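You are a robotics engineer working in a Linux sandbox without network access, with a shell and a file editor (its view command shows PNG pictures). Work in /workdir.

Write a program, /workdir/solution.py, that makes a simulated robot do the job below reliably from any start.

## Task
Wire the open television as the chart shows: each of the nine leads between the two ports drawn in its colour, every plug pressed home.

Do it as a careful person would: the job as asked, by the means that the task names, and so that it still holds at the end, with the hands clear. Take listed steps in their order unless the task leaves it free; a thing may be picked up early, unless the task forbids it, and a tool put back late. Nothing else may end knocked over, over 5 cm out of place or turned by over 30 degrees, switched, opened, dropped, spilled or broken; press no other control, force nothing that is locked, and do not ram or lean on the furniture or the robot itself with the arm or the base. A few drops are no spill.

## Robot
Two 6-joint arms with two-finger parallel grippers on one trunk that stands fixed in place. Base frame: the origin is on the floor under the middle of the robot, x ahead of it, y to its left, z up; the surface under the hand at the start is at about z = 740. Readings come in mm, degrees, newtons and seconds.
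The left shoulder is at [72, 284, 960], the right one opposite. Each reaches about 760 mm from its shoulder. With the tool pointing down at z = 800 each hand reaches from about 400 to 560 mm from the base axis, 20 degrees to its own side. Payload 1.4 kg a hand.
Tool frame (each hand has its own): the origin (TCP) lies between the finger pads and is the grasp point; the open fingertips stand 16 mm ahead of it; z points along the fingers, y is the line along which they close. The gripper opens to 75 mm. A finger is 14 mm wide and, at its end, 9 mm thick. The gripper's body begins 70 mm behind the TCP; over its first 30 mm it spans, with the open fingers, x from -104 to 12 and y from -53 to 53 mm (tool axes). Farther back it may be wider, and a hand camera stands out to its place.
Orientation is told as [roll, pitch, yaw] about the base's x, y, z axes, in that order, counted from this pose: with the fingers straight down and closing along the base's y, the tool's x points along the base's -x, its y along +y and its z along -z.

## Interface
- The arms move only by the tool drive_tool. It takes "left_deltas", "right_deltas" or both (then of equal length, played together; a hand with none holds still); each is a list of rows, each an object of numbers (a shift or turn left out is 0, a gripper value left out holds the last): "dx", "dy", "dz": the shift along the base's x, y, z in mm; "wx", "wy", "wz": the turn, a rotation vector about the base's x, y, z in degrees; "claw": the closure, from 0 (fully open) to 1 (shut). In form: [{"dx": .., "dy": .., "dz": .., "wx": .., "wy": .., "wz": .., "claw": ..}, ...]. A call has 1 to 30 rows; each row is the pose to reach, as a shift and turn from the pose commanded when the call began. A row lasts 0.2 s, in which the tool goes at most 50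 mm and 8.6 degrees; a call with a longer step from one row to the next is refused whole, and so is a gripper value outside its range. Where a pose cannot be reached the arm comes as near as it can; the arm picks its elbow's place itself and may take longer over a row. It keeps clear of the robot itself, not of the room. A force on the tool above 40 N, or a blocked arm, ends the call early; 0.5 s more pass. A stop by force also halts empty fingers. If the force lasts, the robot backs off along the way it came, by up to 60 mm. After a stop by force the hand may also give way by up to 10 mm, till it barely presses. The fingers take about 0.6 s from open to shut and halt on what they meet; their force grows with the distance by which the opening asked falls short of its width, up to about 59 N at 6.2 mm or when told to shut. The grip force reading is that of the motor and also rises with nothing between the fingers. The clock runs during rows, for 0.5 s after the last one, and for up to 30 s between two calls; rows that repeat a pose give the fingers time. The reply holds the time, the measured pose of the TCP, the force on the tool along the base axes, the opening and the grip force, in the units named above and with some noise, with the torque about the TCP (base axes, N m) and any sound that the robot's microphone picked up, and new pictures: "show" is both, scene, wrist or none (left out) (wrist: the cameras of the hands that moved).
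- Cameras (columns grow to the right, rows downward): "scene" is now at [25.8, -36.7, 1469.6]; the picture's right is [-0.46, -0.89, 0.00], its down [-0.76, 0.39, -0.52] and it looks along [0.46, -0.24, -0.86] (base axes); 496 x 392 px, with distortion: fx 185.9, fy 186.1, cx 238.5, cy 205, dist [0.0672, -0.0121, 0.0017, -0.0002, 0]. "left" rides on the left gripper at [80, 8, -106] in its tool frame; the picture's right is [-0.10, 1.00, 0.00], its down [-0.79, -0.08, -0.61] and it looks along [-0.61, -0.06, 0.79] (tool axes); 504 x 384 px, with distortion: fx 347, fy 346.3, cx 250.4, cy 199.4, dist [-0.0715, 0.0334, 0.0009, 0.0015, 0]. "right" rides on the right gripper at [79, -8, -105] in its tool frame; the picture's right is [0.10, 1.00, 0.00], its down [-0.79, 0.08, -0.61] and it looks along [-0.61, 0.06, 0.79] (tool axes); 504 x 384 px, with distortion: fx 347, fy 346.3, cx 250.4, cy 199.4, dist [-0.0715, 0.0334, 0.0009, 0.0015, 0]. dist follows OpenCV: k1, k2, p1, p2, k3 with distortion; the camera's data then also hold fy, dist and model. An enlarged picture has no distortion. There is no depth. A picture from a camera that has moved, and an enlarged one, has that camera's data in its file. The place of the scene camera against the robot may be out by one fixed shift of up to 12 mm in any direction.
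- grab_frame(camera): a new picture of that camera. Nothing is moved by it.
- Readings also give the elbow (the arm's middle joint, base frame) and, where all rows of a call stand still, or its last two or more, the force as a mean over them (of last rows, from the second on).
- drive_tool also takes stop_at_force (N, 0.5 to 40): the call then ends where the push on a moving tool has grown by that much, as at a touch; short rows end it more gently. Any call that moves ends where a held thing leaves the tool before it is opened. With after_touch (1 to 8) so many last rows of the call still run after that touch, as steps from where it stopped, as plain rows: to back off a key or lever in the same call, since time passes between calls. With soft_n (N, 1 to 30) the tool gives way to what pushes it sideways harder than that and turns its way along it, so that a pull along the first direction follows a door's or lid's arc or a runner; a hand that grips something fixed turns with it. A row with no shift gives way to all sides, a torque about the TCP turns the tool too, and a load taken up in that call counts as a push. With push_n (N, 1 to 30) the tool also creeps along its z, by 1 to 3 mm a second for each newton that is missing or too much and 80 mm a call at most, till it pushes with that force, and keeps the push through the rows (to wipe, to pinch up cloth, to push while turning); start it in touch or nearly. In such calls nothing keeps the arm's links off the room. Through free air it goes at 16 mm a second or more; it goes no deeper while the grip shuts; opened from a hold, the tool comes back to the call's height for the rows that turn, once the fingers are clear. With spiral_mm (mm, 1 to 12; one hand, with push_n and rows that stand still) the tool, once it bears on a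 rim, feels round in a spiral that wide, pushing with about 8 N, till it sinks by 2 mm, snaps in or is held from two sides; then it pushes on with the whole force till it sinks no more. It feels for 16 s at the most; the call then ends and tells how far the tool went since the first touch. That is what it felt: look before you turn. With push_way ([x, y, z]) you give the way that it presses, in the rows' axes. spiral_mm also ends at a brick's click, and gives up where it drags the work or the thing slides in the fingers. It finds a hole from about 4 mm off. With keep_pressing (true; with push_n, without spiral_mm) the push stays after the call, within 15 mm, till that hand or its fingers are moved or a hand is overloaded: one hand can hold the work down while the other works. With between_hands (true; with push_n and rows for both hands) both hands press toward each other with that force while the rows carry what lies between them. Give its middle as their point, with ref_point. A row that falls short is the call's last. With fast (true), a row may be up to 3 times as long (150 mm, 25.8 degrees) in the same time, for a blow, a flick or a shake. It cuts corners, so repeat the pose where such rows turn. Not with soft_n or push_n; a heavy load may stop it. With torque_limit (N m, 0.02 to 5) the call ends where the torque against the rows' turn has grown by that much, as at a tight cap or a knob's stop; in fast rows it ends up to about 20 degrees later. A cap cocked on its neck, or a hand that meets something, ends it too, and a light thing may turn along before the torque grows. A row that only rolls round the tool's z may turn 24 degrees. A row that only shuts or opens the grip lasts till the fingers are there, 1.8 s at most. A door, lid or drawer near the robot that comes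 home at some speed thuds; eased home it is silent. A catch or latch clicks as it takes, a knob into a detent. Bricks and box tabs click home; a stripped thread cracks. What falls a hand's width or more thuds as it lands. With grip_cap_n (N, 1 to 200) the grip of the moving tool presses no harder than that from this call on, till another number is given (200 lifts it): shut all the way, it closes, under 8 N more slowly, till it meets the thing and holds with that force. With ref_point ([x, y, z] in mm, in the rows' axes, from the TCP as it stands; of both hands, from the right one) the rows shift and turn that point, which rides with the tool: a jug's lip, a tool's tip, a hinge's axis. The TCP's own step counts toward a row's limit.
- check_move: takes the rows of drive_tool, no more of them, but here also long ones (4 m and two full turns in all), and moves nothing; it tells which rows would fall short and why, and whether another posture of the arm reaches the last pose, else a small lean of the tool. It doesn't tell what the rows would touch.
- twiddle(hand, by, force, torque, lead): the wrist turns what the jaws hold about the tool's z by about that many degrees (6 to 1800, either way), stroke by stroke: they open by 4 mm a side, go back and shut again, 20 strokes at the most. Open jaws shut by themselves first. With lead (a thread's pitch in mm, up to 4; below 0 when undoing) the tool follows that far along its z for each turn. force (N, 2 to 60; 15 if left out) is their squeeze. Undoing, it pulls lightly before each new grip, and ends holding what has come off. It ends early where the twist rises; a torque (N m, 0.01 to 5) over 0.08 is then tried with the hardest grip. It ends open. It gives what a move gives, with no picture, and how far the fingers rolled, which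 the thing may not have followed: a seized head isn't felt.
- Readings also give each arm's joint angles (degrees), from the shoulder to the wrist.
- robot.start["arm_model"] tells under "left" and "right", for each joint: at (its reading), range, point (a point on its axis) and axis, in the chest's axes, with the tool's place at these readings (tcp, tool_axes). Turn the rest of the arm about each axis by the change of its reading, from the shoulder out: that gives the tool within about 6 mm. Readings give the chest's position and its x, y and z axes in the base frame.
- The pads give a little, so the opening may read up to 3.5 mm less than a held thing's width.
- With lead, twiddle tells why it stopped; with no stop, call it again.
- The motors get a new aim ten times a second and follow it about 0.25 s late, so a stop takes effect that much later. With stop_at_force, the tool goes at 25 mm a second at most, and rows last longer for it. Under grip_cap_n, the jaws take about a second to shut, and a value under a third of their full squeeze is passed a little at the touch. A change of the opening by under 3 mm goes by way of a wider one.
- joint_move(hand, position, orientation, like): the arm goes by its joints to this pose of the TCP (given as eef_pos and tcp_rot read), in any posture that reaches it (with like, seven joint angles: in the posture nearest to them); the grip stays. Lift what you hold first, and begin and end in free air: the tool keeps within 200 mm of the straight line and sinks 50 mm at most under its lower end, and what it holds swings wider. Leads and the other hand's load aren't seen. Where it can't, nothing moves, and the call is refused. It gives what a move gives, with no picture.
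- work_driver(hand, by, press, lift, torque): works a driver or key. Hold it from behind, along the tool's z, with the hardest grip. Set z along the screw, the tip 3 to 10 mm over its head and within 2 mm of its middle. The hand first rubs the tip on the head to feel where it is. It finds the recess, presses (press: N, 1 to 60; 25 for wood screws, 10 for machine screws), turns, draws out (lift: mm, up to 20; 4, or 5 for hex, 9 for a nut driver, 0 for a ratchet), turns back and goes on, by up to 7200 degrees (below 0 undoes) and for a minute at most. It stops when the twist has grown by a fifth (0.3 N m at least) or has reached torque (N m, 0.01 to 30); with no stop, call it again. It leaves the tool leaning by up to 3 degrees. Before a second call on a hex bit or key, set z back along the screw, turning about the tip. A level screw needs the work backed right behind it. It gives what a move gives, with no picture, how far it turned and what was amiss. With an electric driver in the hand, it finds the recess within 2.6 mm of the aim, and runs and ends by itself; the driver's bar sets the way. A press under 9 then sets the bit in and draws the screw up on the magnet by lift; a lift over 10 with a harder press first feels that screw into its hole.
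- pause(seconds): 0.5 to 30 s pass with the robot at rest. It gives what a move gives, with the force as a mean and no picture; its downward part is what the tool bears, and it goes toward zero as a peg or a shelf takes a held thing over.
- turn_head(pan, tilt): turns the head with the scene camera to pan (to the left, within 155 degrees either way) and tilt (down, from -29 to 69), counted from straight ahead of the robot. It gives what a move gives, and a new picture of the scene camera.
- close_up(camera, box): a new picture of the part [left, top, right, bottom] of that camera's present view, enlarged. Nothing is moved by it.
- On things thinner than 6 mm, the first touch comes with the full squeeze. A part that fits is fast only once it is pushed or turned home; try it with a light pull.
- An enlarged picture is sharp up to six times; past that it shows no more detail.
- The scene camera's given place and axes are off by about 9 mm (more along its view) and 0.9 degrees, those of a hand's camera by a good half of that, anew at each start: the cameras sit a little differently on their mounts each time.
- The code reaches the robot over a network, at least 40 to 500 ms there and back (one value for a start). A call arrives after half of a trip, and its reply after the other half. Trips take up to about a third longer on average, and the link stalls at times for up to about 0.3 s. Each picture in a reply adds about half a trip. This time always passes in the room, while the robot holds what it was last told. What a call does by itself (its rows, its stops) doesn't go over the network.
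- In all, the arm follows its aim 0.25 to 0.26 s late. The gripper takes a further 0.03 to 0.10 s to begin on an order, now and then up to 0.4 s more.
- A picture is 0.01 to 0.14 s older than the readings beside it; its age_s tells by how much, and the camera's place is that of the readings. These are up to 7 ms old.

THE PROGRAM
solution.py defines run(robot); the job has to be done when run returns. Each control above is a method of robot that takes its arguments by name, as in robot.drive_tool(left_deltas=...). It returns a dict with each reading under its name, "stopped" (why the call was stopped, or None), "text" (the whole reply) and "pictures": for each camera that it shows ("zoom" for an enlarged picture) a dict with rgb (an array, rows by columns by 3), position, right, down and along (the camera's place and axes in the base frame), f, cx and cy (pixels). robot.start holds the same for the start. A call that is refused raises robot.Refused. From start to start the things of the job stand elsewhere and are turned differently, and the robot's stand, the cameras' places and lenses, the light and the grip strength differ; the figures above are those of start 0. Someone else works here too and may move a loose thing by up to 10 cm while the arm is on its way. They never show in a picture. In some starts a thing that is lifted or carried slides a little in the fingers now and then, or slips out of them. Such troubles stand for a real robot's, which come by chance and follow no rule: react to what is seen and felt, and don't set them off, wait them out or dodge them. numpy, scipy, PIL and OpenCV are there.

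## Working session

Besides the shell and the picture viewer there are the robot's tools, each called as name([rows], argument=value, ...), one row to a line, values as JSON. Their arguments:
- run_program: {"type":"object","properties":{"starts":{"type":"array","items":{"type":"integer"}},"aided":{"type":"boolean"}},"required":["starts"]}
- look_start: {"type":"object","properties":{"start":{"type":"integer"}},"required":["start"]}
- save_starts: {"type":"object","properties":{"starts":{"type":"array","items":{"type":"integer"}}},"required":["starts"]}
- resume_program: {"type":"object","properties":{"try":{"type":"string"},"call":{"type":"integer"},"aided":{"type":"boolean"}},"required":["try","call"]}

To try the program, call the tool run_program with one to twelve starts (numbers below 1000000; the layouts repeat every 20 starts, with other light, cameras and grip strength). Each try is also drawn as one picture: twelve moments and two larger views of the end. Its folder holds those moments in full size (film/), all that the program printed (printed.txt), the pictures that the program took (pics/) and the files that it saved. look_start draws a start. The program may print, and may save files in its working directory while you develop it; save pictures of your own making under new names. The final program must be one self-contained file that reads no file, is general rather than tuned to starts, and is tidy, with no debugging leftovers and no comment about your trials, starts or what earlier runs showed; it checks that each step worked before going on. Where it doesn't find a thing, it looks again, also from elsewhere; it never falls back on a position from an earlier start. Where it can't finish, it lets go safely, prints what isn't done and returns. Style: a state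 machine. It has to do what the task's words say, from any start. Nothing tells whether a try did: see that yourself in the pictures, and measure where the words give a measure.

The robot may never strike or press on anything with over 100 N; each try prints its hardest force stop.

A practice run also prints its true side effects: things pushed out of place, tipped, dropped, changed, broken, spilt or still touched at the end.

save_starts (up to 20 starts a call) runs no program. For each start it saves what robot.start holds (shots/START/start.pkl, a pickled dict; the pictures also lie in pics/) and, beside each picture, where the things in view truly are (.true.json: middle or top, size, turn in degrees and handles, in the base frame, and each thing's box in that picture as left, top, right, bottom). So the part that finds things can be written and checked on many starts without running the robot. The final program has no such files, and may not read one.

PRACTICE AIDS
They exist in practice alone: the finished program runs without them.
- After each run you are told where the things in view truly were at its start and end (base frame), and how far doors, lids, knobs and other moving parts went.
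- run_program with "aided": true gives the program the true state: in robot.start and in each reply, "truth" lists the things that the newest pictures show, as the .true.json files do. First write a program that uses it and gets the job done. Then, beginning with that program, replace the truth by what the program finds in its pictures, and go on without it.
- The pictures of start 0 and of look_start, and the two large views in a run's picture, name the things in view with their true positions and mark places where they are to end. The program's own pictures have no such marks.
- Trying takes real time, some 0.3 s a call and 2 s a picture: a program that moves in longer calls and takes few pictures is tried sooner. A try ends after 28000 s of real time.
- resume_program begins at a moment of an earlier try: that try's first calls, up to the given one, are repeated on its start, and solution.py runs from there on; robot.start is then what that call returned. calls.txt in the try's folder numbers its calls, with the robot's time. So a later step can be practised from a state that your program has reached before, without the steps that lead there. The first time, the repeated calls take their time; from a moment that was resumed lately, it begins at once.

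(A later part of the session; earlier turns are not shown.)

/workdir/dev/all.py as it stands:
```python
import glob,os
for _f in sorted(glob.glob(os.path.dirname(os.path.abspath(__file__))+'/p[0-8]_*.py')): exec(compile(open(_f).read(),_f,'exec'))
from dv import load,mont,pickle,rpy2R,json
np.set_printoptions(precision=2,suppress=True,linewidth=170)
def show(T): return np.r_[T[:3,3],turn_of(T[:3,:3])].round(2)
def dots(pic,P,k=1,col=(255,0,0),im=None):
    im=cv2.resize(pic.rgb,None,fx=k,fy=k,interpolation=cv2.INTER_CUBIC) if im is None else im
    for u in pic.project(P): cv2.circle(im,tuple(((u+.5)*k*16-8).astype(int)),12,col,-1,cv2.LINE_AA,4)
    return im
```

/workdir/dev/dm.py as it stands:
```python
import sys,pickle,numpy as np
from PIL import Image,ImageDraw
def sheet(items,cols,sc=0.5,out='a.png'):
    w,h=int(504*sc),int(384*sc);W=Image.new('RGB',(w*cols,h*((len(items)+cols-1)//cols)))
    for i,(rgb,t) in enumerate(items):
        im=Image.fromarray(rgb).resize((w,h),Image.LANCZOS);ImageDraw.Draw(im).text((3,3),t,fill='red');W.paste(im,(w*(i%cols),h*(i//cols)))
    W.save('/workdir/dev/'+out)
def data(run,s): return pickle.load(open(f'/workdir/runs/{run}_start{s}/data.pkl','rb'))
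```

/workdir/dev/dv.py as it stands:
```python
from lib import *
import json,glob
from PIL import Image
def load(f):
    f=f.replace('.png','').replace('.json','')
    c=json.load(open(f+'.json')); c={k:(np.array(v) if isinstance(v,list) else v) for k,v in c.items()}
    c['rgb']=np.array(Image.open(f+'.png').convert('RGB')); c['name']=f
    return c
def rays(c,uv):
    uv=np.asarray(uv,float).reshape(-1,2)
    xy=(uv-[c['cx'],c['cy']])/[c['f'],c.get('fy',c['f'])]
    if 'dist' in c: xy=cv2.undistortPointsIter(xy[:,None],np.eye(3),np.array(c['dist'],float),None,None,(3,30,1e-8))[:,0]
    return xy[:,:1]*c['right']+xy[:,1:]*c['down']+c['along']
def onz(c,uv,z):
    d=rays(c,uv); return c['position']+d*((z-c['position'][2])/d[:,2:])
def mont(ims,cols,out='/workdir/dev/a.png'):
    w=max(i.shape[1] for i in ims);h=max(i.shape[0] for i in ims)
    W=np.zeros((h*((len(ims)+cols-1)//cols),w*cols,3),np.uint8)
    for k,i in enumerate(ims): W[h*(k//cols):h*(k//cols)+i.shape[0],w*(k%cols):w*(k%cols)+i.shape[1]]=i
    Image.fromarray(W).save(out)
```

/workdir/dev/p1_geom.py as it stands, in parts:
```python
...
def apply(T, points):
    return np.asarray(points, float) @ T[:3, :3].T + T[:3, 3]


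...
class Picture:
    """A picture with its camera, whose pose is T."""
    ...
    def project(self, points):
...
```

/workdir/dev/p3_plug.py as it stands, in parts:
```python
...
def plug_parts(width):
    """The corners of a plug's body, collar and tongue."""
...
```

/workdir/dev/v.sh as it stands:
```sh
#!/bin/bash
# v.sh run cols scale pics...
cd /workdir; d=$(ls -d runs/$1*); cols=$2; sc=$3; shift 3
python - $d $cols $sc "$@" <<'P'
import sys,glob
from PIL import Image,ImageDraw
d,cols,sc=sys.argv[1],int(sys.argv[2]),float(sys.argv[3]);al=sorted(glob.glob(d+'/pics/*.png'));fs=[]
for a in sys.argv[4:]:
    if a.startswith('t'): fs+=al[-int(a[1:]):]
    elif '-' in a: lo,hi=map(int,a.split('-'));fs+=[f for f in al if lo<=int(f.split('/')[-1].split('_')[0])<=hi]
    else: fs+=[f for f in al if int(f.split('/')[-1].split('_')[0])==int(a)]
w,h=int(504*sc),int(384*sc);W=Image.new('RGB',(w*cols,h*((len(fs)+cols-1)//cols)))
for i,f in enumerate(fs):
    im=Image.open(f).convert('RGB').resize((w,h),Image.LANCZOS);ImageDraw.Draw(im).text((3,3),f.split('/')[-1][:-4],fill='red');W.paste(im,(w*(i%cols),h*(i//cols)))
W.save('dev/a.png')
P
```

```bash
cd /workdir/dev; grep -v '^  #' ../runs/037_start0/log.txt | grep -v ^sight | cut -c1-200;  ls ../runs/037_start0/pics | grep png | tr '\n' ' '; ./v.sh 037_start0 5 0.6 25-110
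```

```text
set [233.6  -9.2 801.5   1.    0.9   1.6] 0.5898677106711555
pick lean 0 20.78409758269433
plug [ 249.6 -291.1  -33.3] -0.9772472352569551 0.85
plug [ 251.3 -292.5  -33.2] -1.3781380219167838 0.78
plug [ 250.9 -291.8  -32.7] -0.5264241346360673 0.83
borne 4.571341168298773 [-6.2 -1.3  0.9]
GRIP 13.8 18.0 H [   2.1    1.3   11.3  126.7   -0.2 -127.6] floor -37.41523401705493 -37.18874094325663
lift room [23, 22, 16, 10, 8, 5, 6]
dangle [([50, -57, 16], -174.0, 1), ([51, -124, 200], -178.0, 73)] rear [  72.  -123.7  201.2]
stand room [(14, -90), (17, -90)]
standing [([51, -51, -7], -174.0, 8), ([50, -140, 161], -178.0, 73)] rear [  72.2 -140.9  162.4]
stand room [(23, -90), (31, -90), (40, -90), (42, -90)]
standing [([52, -48, -7], -174.0, 10), ([46, -208, 14], -179.0, 54)] rear [  72.1 -211.1   18.3]
angle 18
take stand 50 moved [ -3.8  -6.8  -1.2  -0.2 -18.2  -0.2] 0.72 [0.5 0.1 1.  0.5 0.5 0.8] [([52, -48, -7], -174.0, 10), ([46, -208, 14], -179.0, 54)]
   floor says [-0.  -0.3 -0.4]
take stand 20 moved [ 2.1 -1.5 -1.9  3.2  4.2  1.3] 0.44 [1.2 0.1 1.  0.6 0.7 1. ] [([52, -48, -7], -174.0, 10), ([46, -208, 14], -179.0, 54)]
   floor says [-0.2 -2.7 -1.9]
take stand 8 moved [0.2 0.5 2.  0.7 5.3 0.9] 0.48 [0.5 0.1 0.4 0.5 0.6 0.9] [([52, -48, -7], -174.0, 10), ([46, -208, 14], -179.0, 54)]
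   floor says [0.  0.1 0.1]
take last [ 1.3 -0.7 -2.3  1.4  1.3 -1.6] 0.35
TAKEN stand 16.8 18.0 H [ 5.7 -1.  27.3  1.2 19.2 -1.9] [([50, -48, -7], -179.0, 10), ([46, -208, 14], -179.0, 54)]
meeting (np.float64(5.75), np.float64(-60.0), np.float64(-25.0), np.float64(0.0))
wait room -8.685489294932282 apart 89.01469642760307
put room 33.6774336483841 angle 19.22460807790841
   slot [-0.2 -0.1 -0.2] 1.0
hover [-0.6 -1.1  2.5] [([125, 179, 13], -88.0, 10), ([178, 40, 108], -151.0, 26)]
down [ 0.9 -1.5  0.8] False [([127, 178, 10], -88.0, 10), ([177, 41, 107], -151.0, 26)]
spiral [ 4.7 -2.7 -0.1] False [([129, 177, 10], -88.0, 18), ([177, 41, 107], -151.0, 26)]
PUT white 10 False
left [([126, 181, 10], -128.0, 34), ([179, 40, 107], -151.0, 27)]
FAILED 1
take hand 45 moved [-3.3 -3.6 -0.9 -0.2  0.6 -0.3] 0.78 [0.6 0.1 0.5 0.4 0.6 0.6] [([127, 194, 8], -163.0, 80), ([159, 107, 93], -149.0, 24)]
take hand 20 moved [-2.5 -1.  -0.  -0.6  0.8 -1.1] 0.76 [0.5 0.  0.3 0.3 0.5 0.6] [([127, 194, 8], -163.0, 80), ([159, 107, 93], -149.0, 24)]
take hand 8 moved [ 0.1 -1.  -1.1  2.2 -0.9  5.8] 0.75 [0.4 0.  0.3 0.3 0.7 0.6] [([127, 194, 8], -163.0, 80), ([159, 107, 93], -149.0, 24)]
take last [ 1.6  1.3 -0.3  0.4 -1.9 -1.6] 0.74
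TAKEN hand 16.7 18.0 H [ 8.9  1.7 29.1  0.1 22.9 -1.6] [([127, 194, 8], -163.0, 80), ([159, 107, 93], -149.0, 24)]
put room 33.97667354382639 angle 22.922568445833054
   slot [-0.3  0.4 -0.4] 1.0
hover [-0.5  1.   2.1] [([103, 197, -8], -102.0, 90), ([120, 105, 13], -87.0, 2)]
down [ 0.5  0.2 -0.8] False [([103, 197, -8], -102.0, 90), ([120, 104, 9], -87.0, 2)]
spiral [-0.1 -0.1 -6.8] True [([103, 197, -8], -102.0, 90), ([120, 104, 3], -88.0, 2)]
PUT white 9 True
left [([103, 198, -8], -102.0, 90), ([120, 104, 3], -88.0, 1)]
RESULT [([103, 198, -8], -102.0, 90), ([120, 104, 3], -88.0, 1)]
pick lean -5 24.997044165428264
plug [ 258.7 -149.   -45.6] -1.917607817290132 0.89
plug [ 256.9 -151.7  -37.3] -1.7842960680786155 0.99
plug [ 257.4 -151.4  -37.9] -1.4759607304693643 0.92
borne 9.357933171693958 [ 0.2 -0.3  3.6]
GRIP 6.8 11.0 H [   2.9   -1.2   17.1 -121.    -0.1  132.9] floor -37.148934234852376 -42.38847012030331
lift room [25, 24, 18, 12, 5, 8, 3]
dangle [([49, -53, 8], -173.0, 1), ([54, -123, 192], -177.0, 74)] rear [  71.7 -123.6  200.9]
stand room [(12, -90), (15, -90)]
standing [([51, -48, -7], -174.0, 17), ([52, -139, 151], -177.0, 75)] rear [  71.7 -140.3  160.3]
stand room [(21, -90), (29, -90), (37, -90), (42, -90)]
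standing [([51, -48, -7], -176.0, 13), ([48, -205, 7], -177.0, 55)] rear [  71.6 -210.2   17.6]
angle 8
take stand 50 moved [ -6.1  -8.3   4.   -0.3 -15.7  -3.9] 0.83 [0.5 0.2 1.7 0.6 0.9 1. ] [([51, -48, -7], -176.0, 12), ([48, -206, 7], -177.0, 55)]
   floor says [0.5 2.4 5.1]
take stand 20 moved [-2.8  1.2 -3.9  1.4 -5.7  0.3] 0.85 [0.3 0.1 0.5 0.3 0.8 0.6] [([51, -48, -7], -176.0, 12), ([48, -206, 7], -178.0, 55)]
   floor says [-0.   0.9  0.9]
take stand 8 moved [-1.  -1.2 -0.2  0.5  0.1 -0.2] 0.81 [0.4 0.  0.4 0.2 0.9 0.4] [([51, -48, -7], -176.0, 12), ([48, -206, 7], -178.0, 55)]
   floor says [0.  0.6 0.5]
take last [ 0.4  0.8 -0.4 -0.   1.2  0. ] 0.84
TAKEN stand 9.6 11.0 H [ 2.3  0.6 30.1 -0.1  9.2  0.1] [([50, -48, -7], -177.0, 12), ([48, -206, 7], -178.0, 55)]
meeting (np.float64(5.75), np.float64(-60.0), np.float64(-25.0), np.float64(0.0))
wait room 20.59927729097305 apart 86.18322000558544
put room 20.288034154690187 angle 9.18167492497826
   slot [ 0.4 -0.9  0.4] 0.94
hover [ 0.4 -2.   3.1] [([-12, 91, 17], -90.0, 0), ([47, -36, 92], -150.0, 26)]
down [ 1.8 -3.8 -3.5] False [([-10, 90, 10], -90.0, 1), ([47, -35, 91], -150.0, 27)]
spiral [ 3.2 -4.8 -3.6] False [([-9, 89, 10], -90.0, 3), ([47, -35, 91], -150.0, 29)]
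PUT yellow 1 False
left [([-5, 116, 2], -140.0, 41), ([47, -34, 91], -150.0, 30)]
FAILED 1
take hand 45 moved [-0.4  0.1  1.9 -0.4 -3.3  0.8] 0.9 [0.6 0.1 0.6 0.3 0.6 0.7] [([-15, 159, -8], -146.0, 46), ([24, 25, 88], -149.0, 29)]
take hand 20 moved [-1.1 -2.  -1.3  0.7 -0.  -1.1] 0.87 [0.6 0.1 0.5 0.2 0.6 0.6] [([-15, 159, -8], -146.0, 46), ([24, 25, 88], -149.0, 29)]
take hand 8 moved [-0.2  0.2 -1.  -0.   0.  -0.7] 0.86 [0.5 0.  0.4 0.2 0.6 0.5] [([-15, 159, -8], -146.0, 46), ([24, 25, 88], -149.0, 29)]
take last [ 0.1 -0.1 -0.  -0.1 -0.1 -0.1] 0.92
TAKEN hand 9.8 11.0 H [ 8.3 -0.3 29.9  0.  25.  -0.1] [([-17, 162, -8], -151.0, 44), ([24, 25, 88], -149.0, 29)]
put room 12.217292560320328 angle 25.008898314635893
   slot [-0.3 -0.6 -0.3] 0.97
hover [-0.2 -0.5  2.5] [([-74, 92, -88], -85.0, 4), ([60, 61, 15], -90.0, 1)]
down [ 1.8 -0.6 -3.2] False [([-73, 93, -88], -81.0, 4), ([62, 60, 10], -89.0, 1)]
spiral [ 2.   0.5 -9.3] True [([-73, 91, -90], -76.0, 6), ([62, 61, 3], -89.0, 1)]
PUT yellow 5 True
left [([-73, 91, -91], -76.0, 6), ([62, 61, 3], -90.0, 1)]
RESULT [([-73, 91, -91], -76.0, 6), ([62, 61, 3], -90.0, 1)]
000_left.png 000_right.png 000_scene.png 004_scene.png 005_scene.png 007_right.png 010_zoom.png 014_zoom.png 017_zoom.png 022_zoom.png 025_right.png 027_zoom.png 031_zoom.png 034_left.png 036_left.png 037_zoom.png 040_zoom.png 042_zoom.png 046_zoom.png 048_zoom.png 049_zoom.png 052_zoom.png 054_left.png 058_left.png 063_zoom.png 064_zoom.png 067_left.png 068_zoom.png 071_left.png 072_zoom.png 078_left.png 080_right.png 082_zoom.png 086_zoom.png 088_zoom.png 091_zoom.png 093_zoom.png 095_zoom.png 096_right.png 097_zoom.png 104_left.png 107_left.png 112_zoom.png 113_zoom.png 115_left.png 116_zoom.png 118_left.png 119_zoom.png 125_zoom.png 127_right.png 130_zoom.png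 132_zoom.png 135_zoom.png 140_zoom.png 142_right.png 145_zoom.png 148_zoom.png 151_left.png 153_left.png 154_zoom.png 157_zoom.png 160_zoom.png 162_zoom.png 164_zoom.png 165_zoom.png 167_zoom.png 169_left.png 173_left.png 177_zoom.png 178_zoom.png 181_left.png 182_zoom.png 185_left.png 186_zoom.png 191_left.png 193_right.png 195_zoom.png 199_zoom.png 201_zoom.png 203_zoom.png 207_zoom.png 209_zoom.png 210_right.png 211_zoom.png 217_left.png 221_left.png 223_zoom.png 224_zoom.png 226_left.png 227_zoom.png 229_left.png 230_zoom.png 236_zoom.png 
```

View /workdir/dev/a.png

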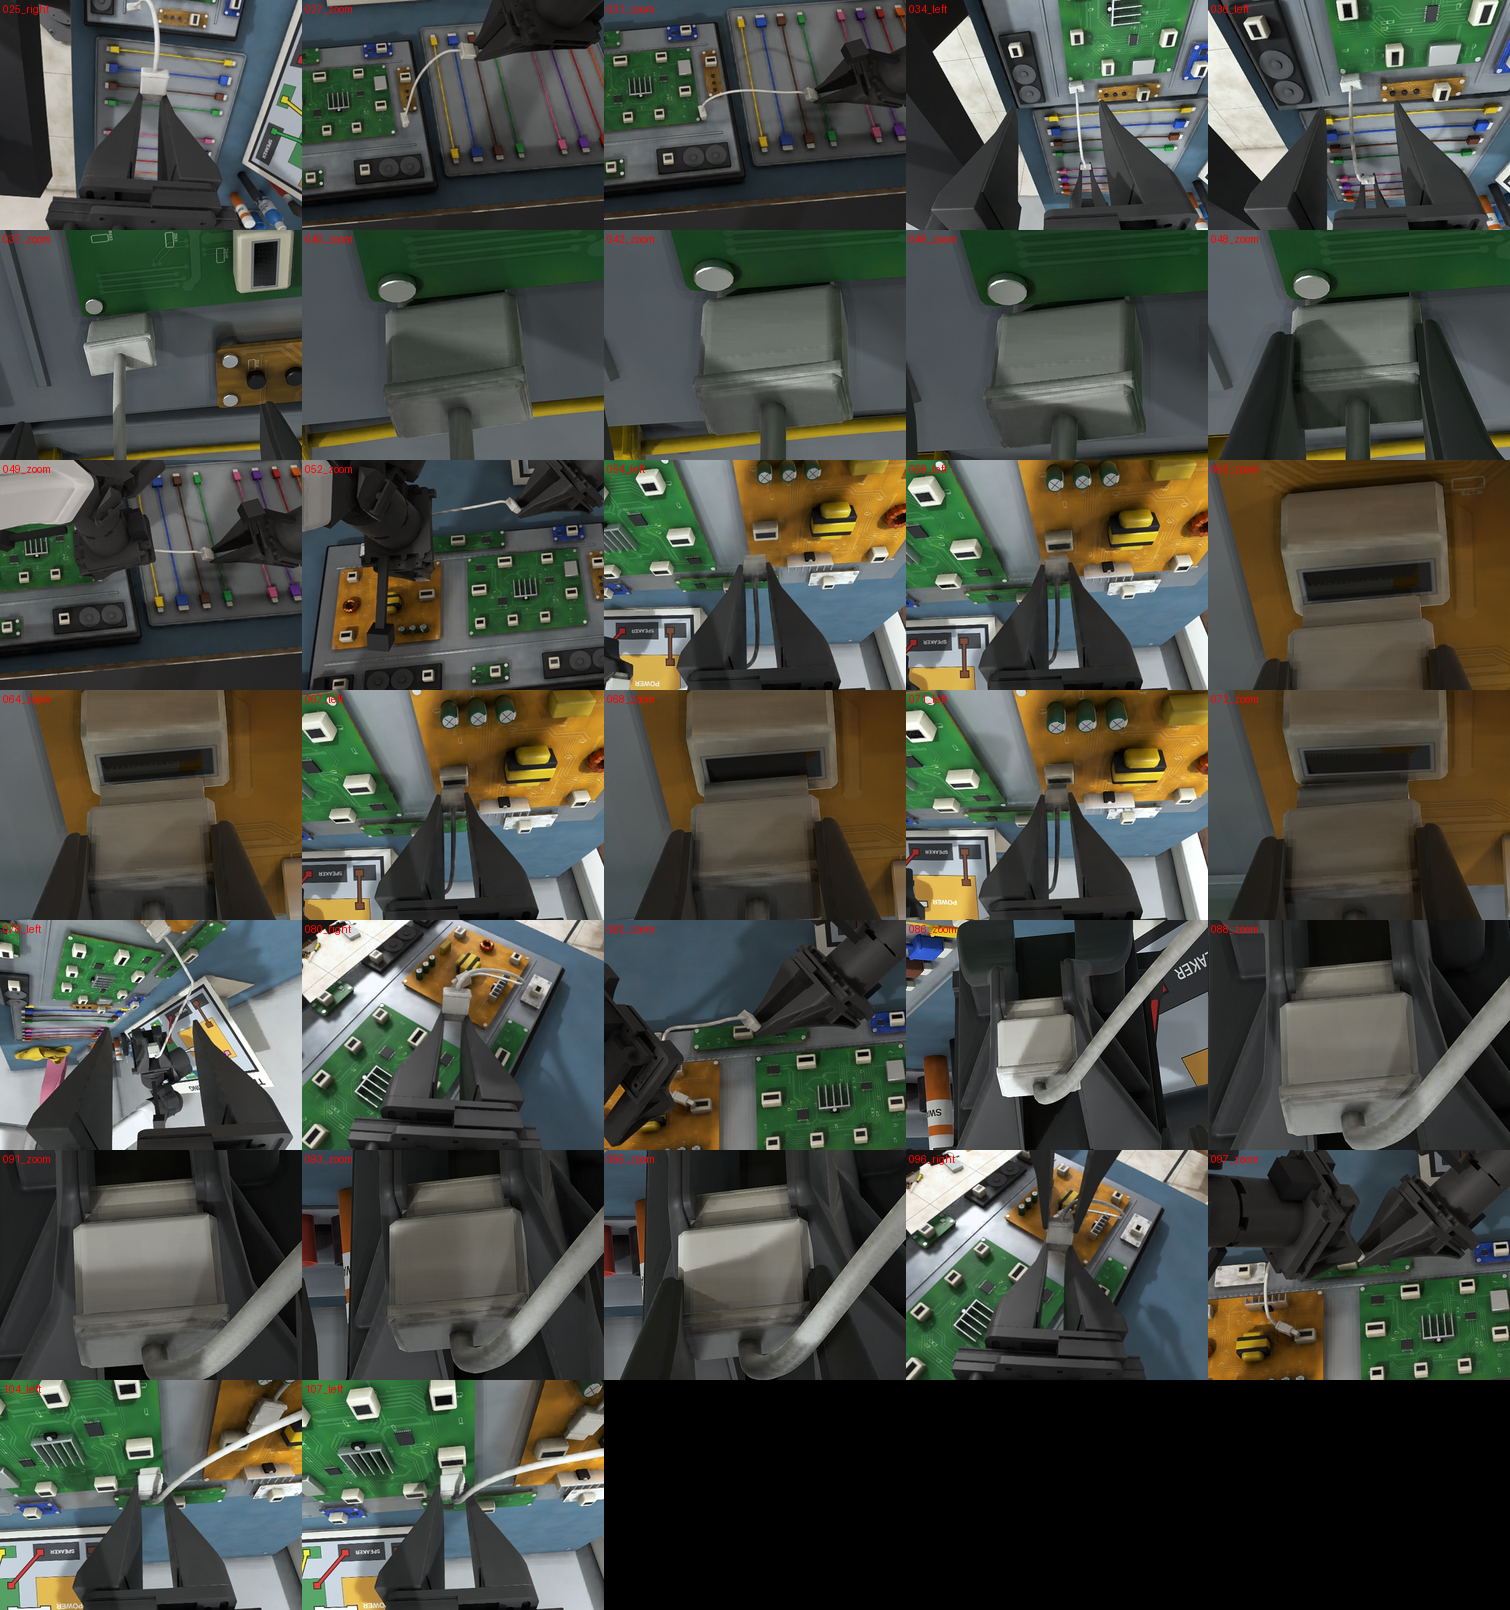

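```bash
cd /workdir/dev; grep -v '^  #' ../runs/037_start11/log.txt | grep -E 'GRIP|standing|take|TAKEN|hover|down|spiral|PUT|wait|room' | cut -c1-150; grep -E 'stopped|spiral|felt|Stopped' ../runs/037_start*/log.txt | grep '#' | cut -c1-420; ./v.sh 037_start0 5 0.6 145-236
```

```text
GRIP 13.8 18.0 H [   0.1   -0.7   11.3 -127.4   -0.2  127.2] floor -40.32009734531144 -40.1106472523839
lift room [15, 15, 11, 6, 5, 7, 7]
stand room [(13, -90), (15, -90)]
standing [([70, -63, -7], -173.0, 10), ([80, -150, 162], -180.0, 75)] rear [  73.4 -139.7  164.9]
stand room [(20, -90), (29, -90), (37, -90), (40, -90)]
standing [([70, -61, -7], -174.0, 11), ([79, -220, 7], -180.0, 56)] rear [  72.2 -210.2   17.6]
take stand 50 moved [ -4.   -8.6  -0.6  -1.3 -16.6  -1. ] 0.65 [0.7 0.2 1.4 0.8 0.5 0.7] [([70, -61, -7], -174.0, 10), ([80, -221, 6], 180.0, 56)]
take stand 20 moved [-3.6 -1.8  2.5  3.3  2.3 -2.9] 0.46 [0.8 0.1 0.7 0.7 1.4 0.9] [([70, -61, -7], -174.0, 10), ([80, -221, 6], 180.0, 56)]
take stand 8 moved [-0.7 -0.1 -0.1 -3.2  1.5 -3.9] 0.52 [0.6 0.1 0.5 0.4 1.  0.7] [([70, -61, -7], -174.0, 10), ([80, -221, 6], 180.0, 56)]
take last [-2.7  0.9  2.   1.   2.7  1.5] 0.58
TAKEN stand 16.5 18.0 H [ 3.5  1.6 31.9  1.2 20.7  1.3] [([68, -61, -7], -173.0, 10), ([80, -221, 6], 180.0, 56)]
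wait room 21.03895224753228 apart 102.93938950965483
put room 57.05436835798423 angle 20.722328430985787
hover [-0.   0.1  3.7] [([120, 173, 20], -91.0, 8), ([167, 43, 93], -166.0, 35)]
down [ 1.  -2.  -4.9] False [([121, 171, 11], -91.0, 8), ([167, 44, 92], -166.0, 35)]
spiral [ 5.5 -3.4 -5.2] False [([123, 170, 9], -89.0, 17), ([166, 44, 92], -166.0, 35)]
PUT white 10 False
take hand 45 moved [-3.9 -5.3  2.4  2.4  8.2  0.8] 0.78 [0.6 0.  0.4 0.3 0.5 0.7] [([121, 176, 8], -98.0, 32), ([150, 97, 92], -165.0, 35)]
take hand 20 moved [ 0.   0.6 -1.7 -0.7 -6.7 -0.2] 0.56 [0.6 0.  0.6 0.3 0.4 0.5] [([121, 176, 8], -98.0, 32), ([150, 97, 92], -165.0, 35)]
take hand 8 moved [ 4.9  0.1 -5.5  0.6 -2.2  0.4] 0.56 [0.5 0.1 0.3 0.3 0.5 0.6] [([121, 176, 8], -98.0, 32), ([150, 97, 92], -165.0, 35)]
take last [ 0.4  0.2 -0.1 -0.1 -0.4 -0.3] 0.57
TAKEN hand 16.6 18.0 H [ 8.1  0.4 29.  -0.1 24.6 -0.3] [([120, 176, 8], -100.0, 37), ([149, 97, 92], -165.0, 35)]
put room 55.77893168321427 angle 24.566089612637818
hover [-0.3 -0.5  2.6] [([89, 172, -8], -80.0, 90), ([129, 96, 13], -90.0, 2)]
down [ 0.4 -1.8  0.4] False [([89, 172, -8], -80.0, 90), ([131, 96, 10], -90.0, 2)]
spiral [ 7.5 -3.9  0.9] False [([89, 173, -8], -80.0, 90), ([135, 95, 10], -88.0, 11)]
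PUT white 9 False
GRIP 6.7 11.0 H [   0.2   -0.4   17.8 -127.    -0.3  127.3] floor -38.746488182182084 -45.029474026852654
lift room [6, 9, 6, 3, 4, 7, 7]
stand room [(13, -90), (15, -90)]
standing [([64, -62, -7], -169.0, 18), ([78, -148, 156], -179.0, 75)] rear [  71.5 -138.8  163.6]
stand room [(21, -90), (29, -90), (37, -90), (40, -90)]
standing [([64, -61, -7], -169.0, 13), ([76, -219, 2], -179.0, 56)] rear [  69.6 -211.2   16. ]
take stand 50 moved [-12.8  -0.1  -0.2  -1.8  -7.9   3. ] 0.51 [1.3 0.1 1.9 0.6 1.6 1.7] [([77, -80, -13], 166.0, 69), ([76, -220, 2], -179.0, 56)]
take stand 20 moved [-5.4 -0.4  0.6 -2.1  2.5  3. ] 0.57 [1.  0.1 0.9 0.3 1.3 0.8] [([77, -80, -13], 166.0, 69), ([77, -220, 2], -179.0, 56)]
take stand 8 moved [-2.1  0.4  0.7 -0.5  0.2 -3.9] 0.52 [1.1 0.1 1.1 0.4 1.1 0.9] [([77, -80, -13], 166.0, 69), ([77, -220, 2], -179.0, 56)]
take last [ 1.3  0.9 -0.4  0.3 -0.8  0.4] 0.44
TAKEN stand 9.9 11.0 H [ 5.4  0.1 30.8  0.4 15.3  0.4] [([79, -82, -13], 177.0, 72), ([77, -220, 2], -180.0, 56)]
wait room 3.0604663141327535 apart 94.56173980356942
put room 18.38746964828472 angle 15.340244997934448
hover [ 0.8 -2.   4.2] [([6, 74, 12], -91.0, 74), ([53, -44, 83], -151.0, 27)]
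down [ 2.5 -4.1 -3.8] False [([8, 73, 5], -91.0, 74), ([53, -44, 83], -151.0, 27)]
spiral [ 7.7 -5.8 -6.7] False [([12, 71, 2], -89.0, 80), ([53, -43, 82], -151.0, 28)]
PUT yellow 1 False
take hand 45 moved [-7.  -0.6  6.1  0.4 -2.2  0.3] 0.73 [0.7 0.1 0.7 0.3 0.6 0.8] [([28, 76, -10], -137.0, 100), ([38, 12, 89], -150.0, 33)]
take hand 20 moved [ 4.1 -1.9 -6.6 -0.2 -5.4 -0.7] 0.91 [0.5 0.  0.5 0.2 0.6 0.5] [([28, 76, -10], -137.0, 100), ([38, 12, 89], -150.0, 33)]
take hand 8 moved [ 0.9  0.2 -1.4  0.5  0.3  0.9] 0.91 [0.5 0.  0.4 0.2 0.6 0.5] [([27, 76, -10], -137.0, 100), ([38, 12, 89], -150.0, 33)]
take last [-0.6  0.2  0.  -0.3  0.2 -0.7] 0.92
TAKEN hand 9.7 11.0 H [ 7.2  0.7 29.5 -0.5 25.2 -0.7] [([26, 78, -9], -135.0, 104), ([38, 12, 89], -150.0, 33)]
put room 30.391870224391276 angle 25.220107164046855
hover [ 0.1 -0.1  3.5] [([25, 98, -10], -76.0, 100), ([73, 49, 16], -90.0, 1)]
down [ 1.1 -1.3 -2.1] False [([25, 98, -10], -75.0, 99), ([74, 48, 10], -90.0, 1)]
spiral [ 1.2  0.1 -8.7] True [([25, 98, -10], -74.0, 98), ([74, 49, 3], -90.0, 1)]
PUT yellow 5 True
../runs/037_start0/log.txt:  #96 l t=183 n=3 [120.5  98.1  23.4  -0.2 -23.6  -0.4] F [0.2 0.  0.2] w 16.3 58.6 the left tool went since the first touch: [-0.3, 0.1, -5.7] | heard: snap | stopped in row 3 (left hand): it sank and bears again, or is held from two sides; the commanded pose is now the measured one
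../runs/037_start0/log.txt:  #195 l t=360 n=3 [ 66.7  52.1  21.4  -0.1 -25.4  -0.1] F [ 1.6 -1.2  0.5] w 9.8 58.7 the left tool went since the first touch: [-0.1, 0.6, -5.6] | heard: snap | stopped in row 3 (left hand): it sank and bears again, or is held from two sides; the commanded pose is now the measured one
../runs/037_start11/log.txt:  #62 l t=145 n=1 [ 98.1 181.5   8.4  -0.4 -25.3   1.2] F [0.3 0.1 1.5] w 33.1 0.5 stops so far: 1, the hardest at 40 N | stopped in row 1 (left hand): the force on the tool passed its limit at 40 N (the readings are from after the stop); the commanded pose is now the measured one
../runs/037_start11/log.txt:  #198 l t=432 n=3 [ 63.9  50.1  21.1   0.7 -26.   -0.6] F [ 0.6 -1.   1.1] w 9.7 58.1 the left tool went since the first touch: [-0.1, 0.6, -6.2] | heard: snap | stops so far: 1, the hardest at 40 N | stopped in row 3 (left hand): it sank and bears again, or is held from two sides; the commanded pose is now the measured one
```

View /workdir/dev/a.png

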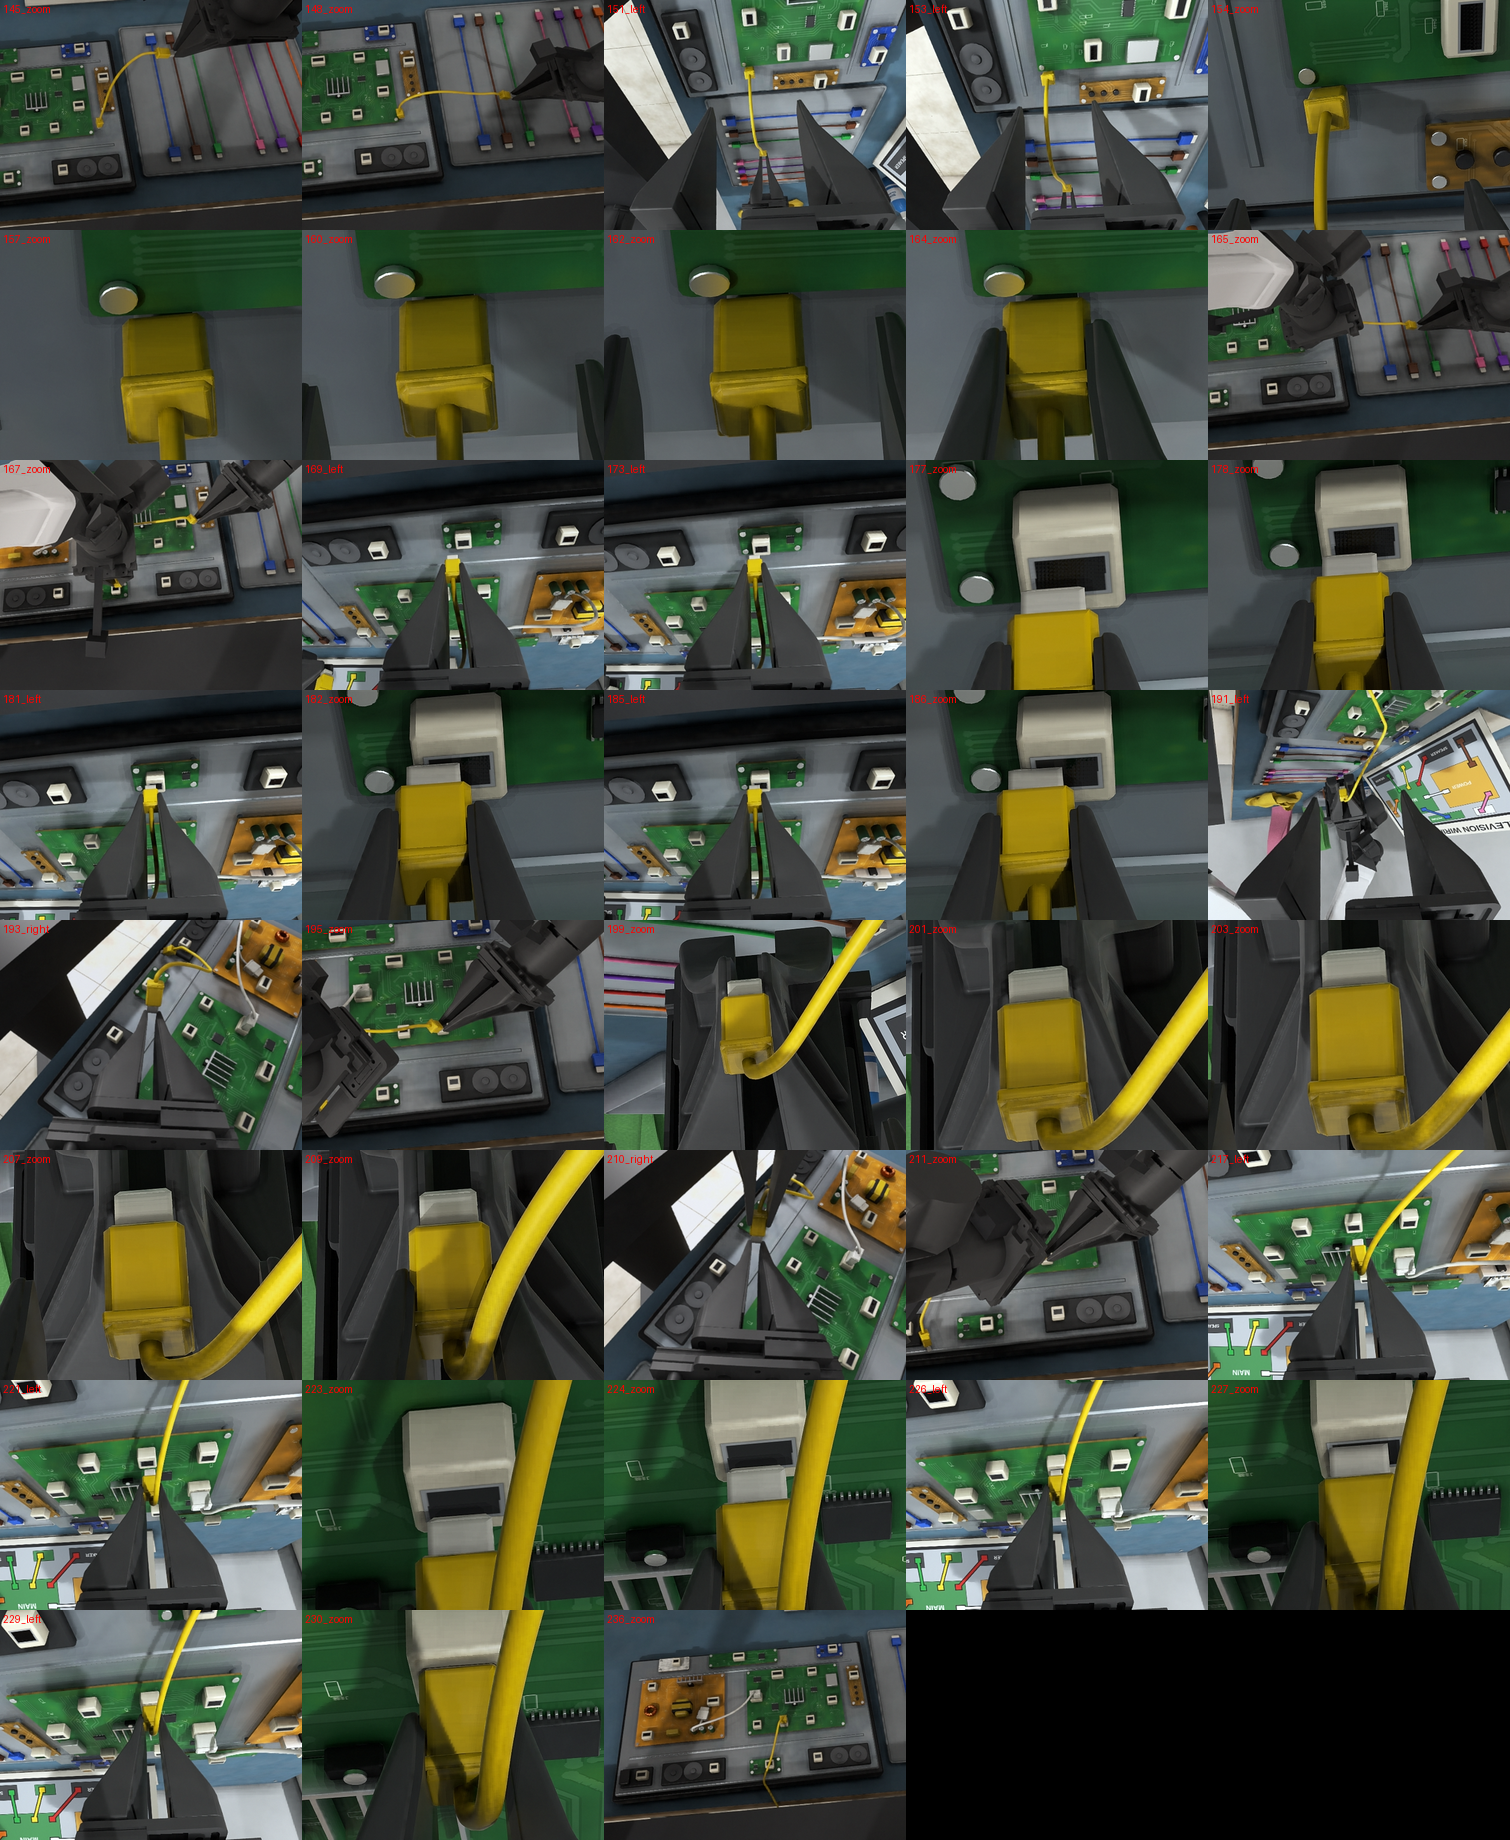

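```bash
cd /workdir/dev; cat > pd.py <<'E'
from all import *
from dm import data,sheet
def pic_of(d):
    T=d['T'];p=Picture(dict(rgb=d['rgb'],position=T[:3,3],right=T[:3,0],down=T[:3,1],along=T[:3,2],f=d['f'][0],cx=d['c'][0],cy=d['c'][1]));p.mask=d['mask'].copy();return p
def wire(pic,P,w,k=2,gain=1.0):
    im=cv2.resize(np.clip(pic.rgb*gain,0,255).astype(np.uint8),None,fx=k,fy=k,interpolation=cv2.INTER_CUBIC)
    for part in plug_parts(w):
        uv=(pic.project(apply(P,part))+.5)*k-.5
        h=cv2.convexHull(uv.astype(np.float32))[:,0]
        cv2.polylines(im,[np.round(h*16).astype(np.int32)],True,(255,0,255),1,cv2.LINE_AA,4)
    return im
E
python - <<'E'
from pd import *
D=data('037',0);print([(d['n'],d['tag']) for d in D])
it=[(wire(pic_of(d),d['P'],d['w'],gain=1.3),f"{d['n']} {d['tag']}") for d in D if d['n'] in (17,135,203,207,160,91)]
if len(it)<6:
    sel=[[d for d in D if d['tag']==t and d['col']==c][-1] for t,c in (('lying','white'),('lying','yellow'),('hand','yellow'),('hand','white'),('stand','yellow'),('hover','yellow'))]
    it=[(wire(pic_of(d),d['P'],d['w'],gain=1.3),f"{d['n']} {d['tag']}") for d in sel]
sheet(it,3,1.3)
E
```

```text
[(8, 'lying'), (11, 'lying'), (13, 'lying'), (17, 'picked'), (29, 'stand'), (31, 'stand'), (33, 'stand'), (36, 'stand0'), (38, 'held'), (51, 'hover'), (54, 'down'), (57, 'spiral'), (69, 'hand'), (71, 'hand'), (73, 'hand'), (75, 'hand0'), (77, 'held'), (92, 'hover'), (95, 'down'), (98, 'spiral'), (107, 'lying'), (109, 'lying'), (112, 'lying'), (116, 'picked'), (128, 'stand'), (131, 'stand'), (133, 'stand'), (135, 'stand0'), (137, 'held'), (150, 'hover'), (153, 'down'), (156, 'spiral'), (168, 'hand'), (170, 'hand'), (172, 'hand'), (175, 'hand0'), (177, 'held'), (191, 'hover'), (194, 'down'), (197, 'spiral')]
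```

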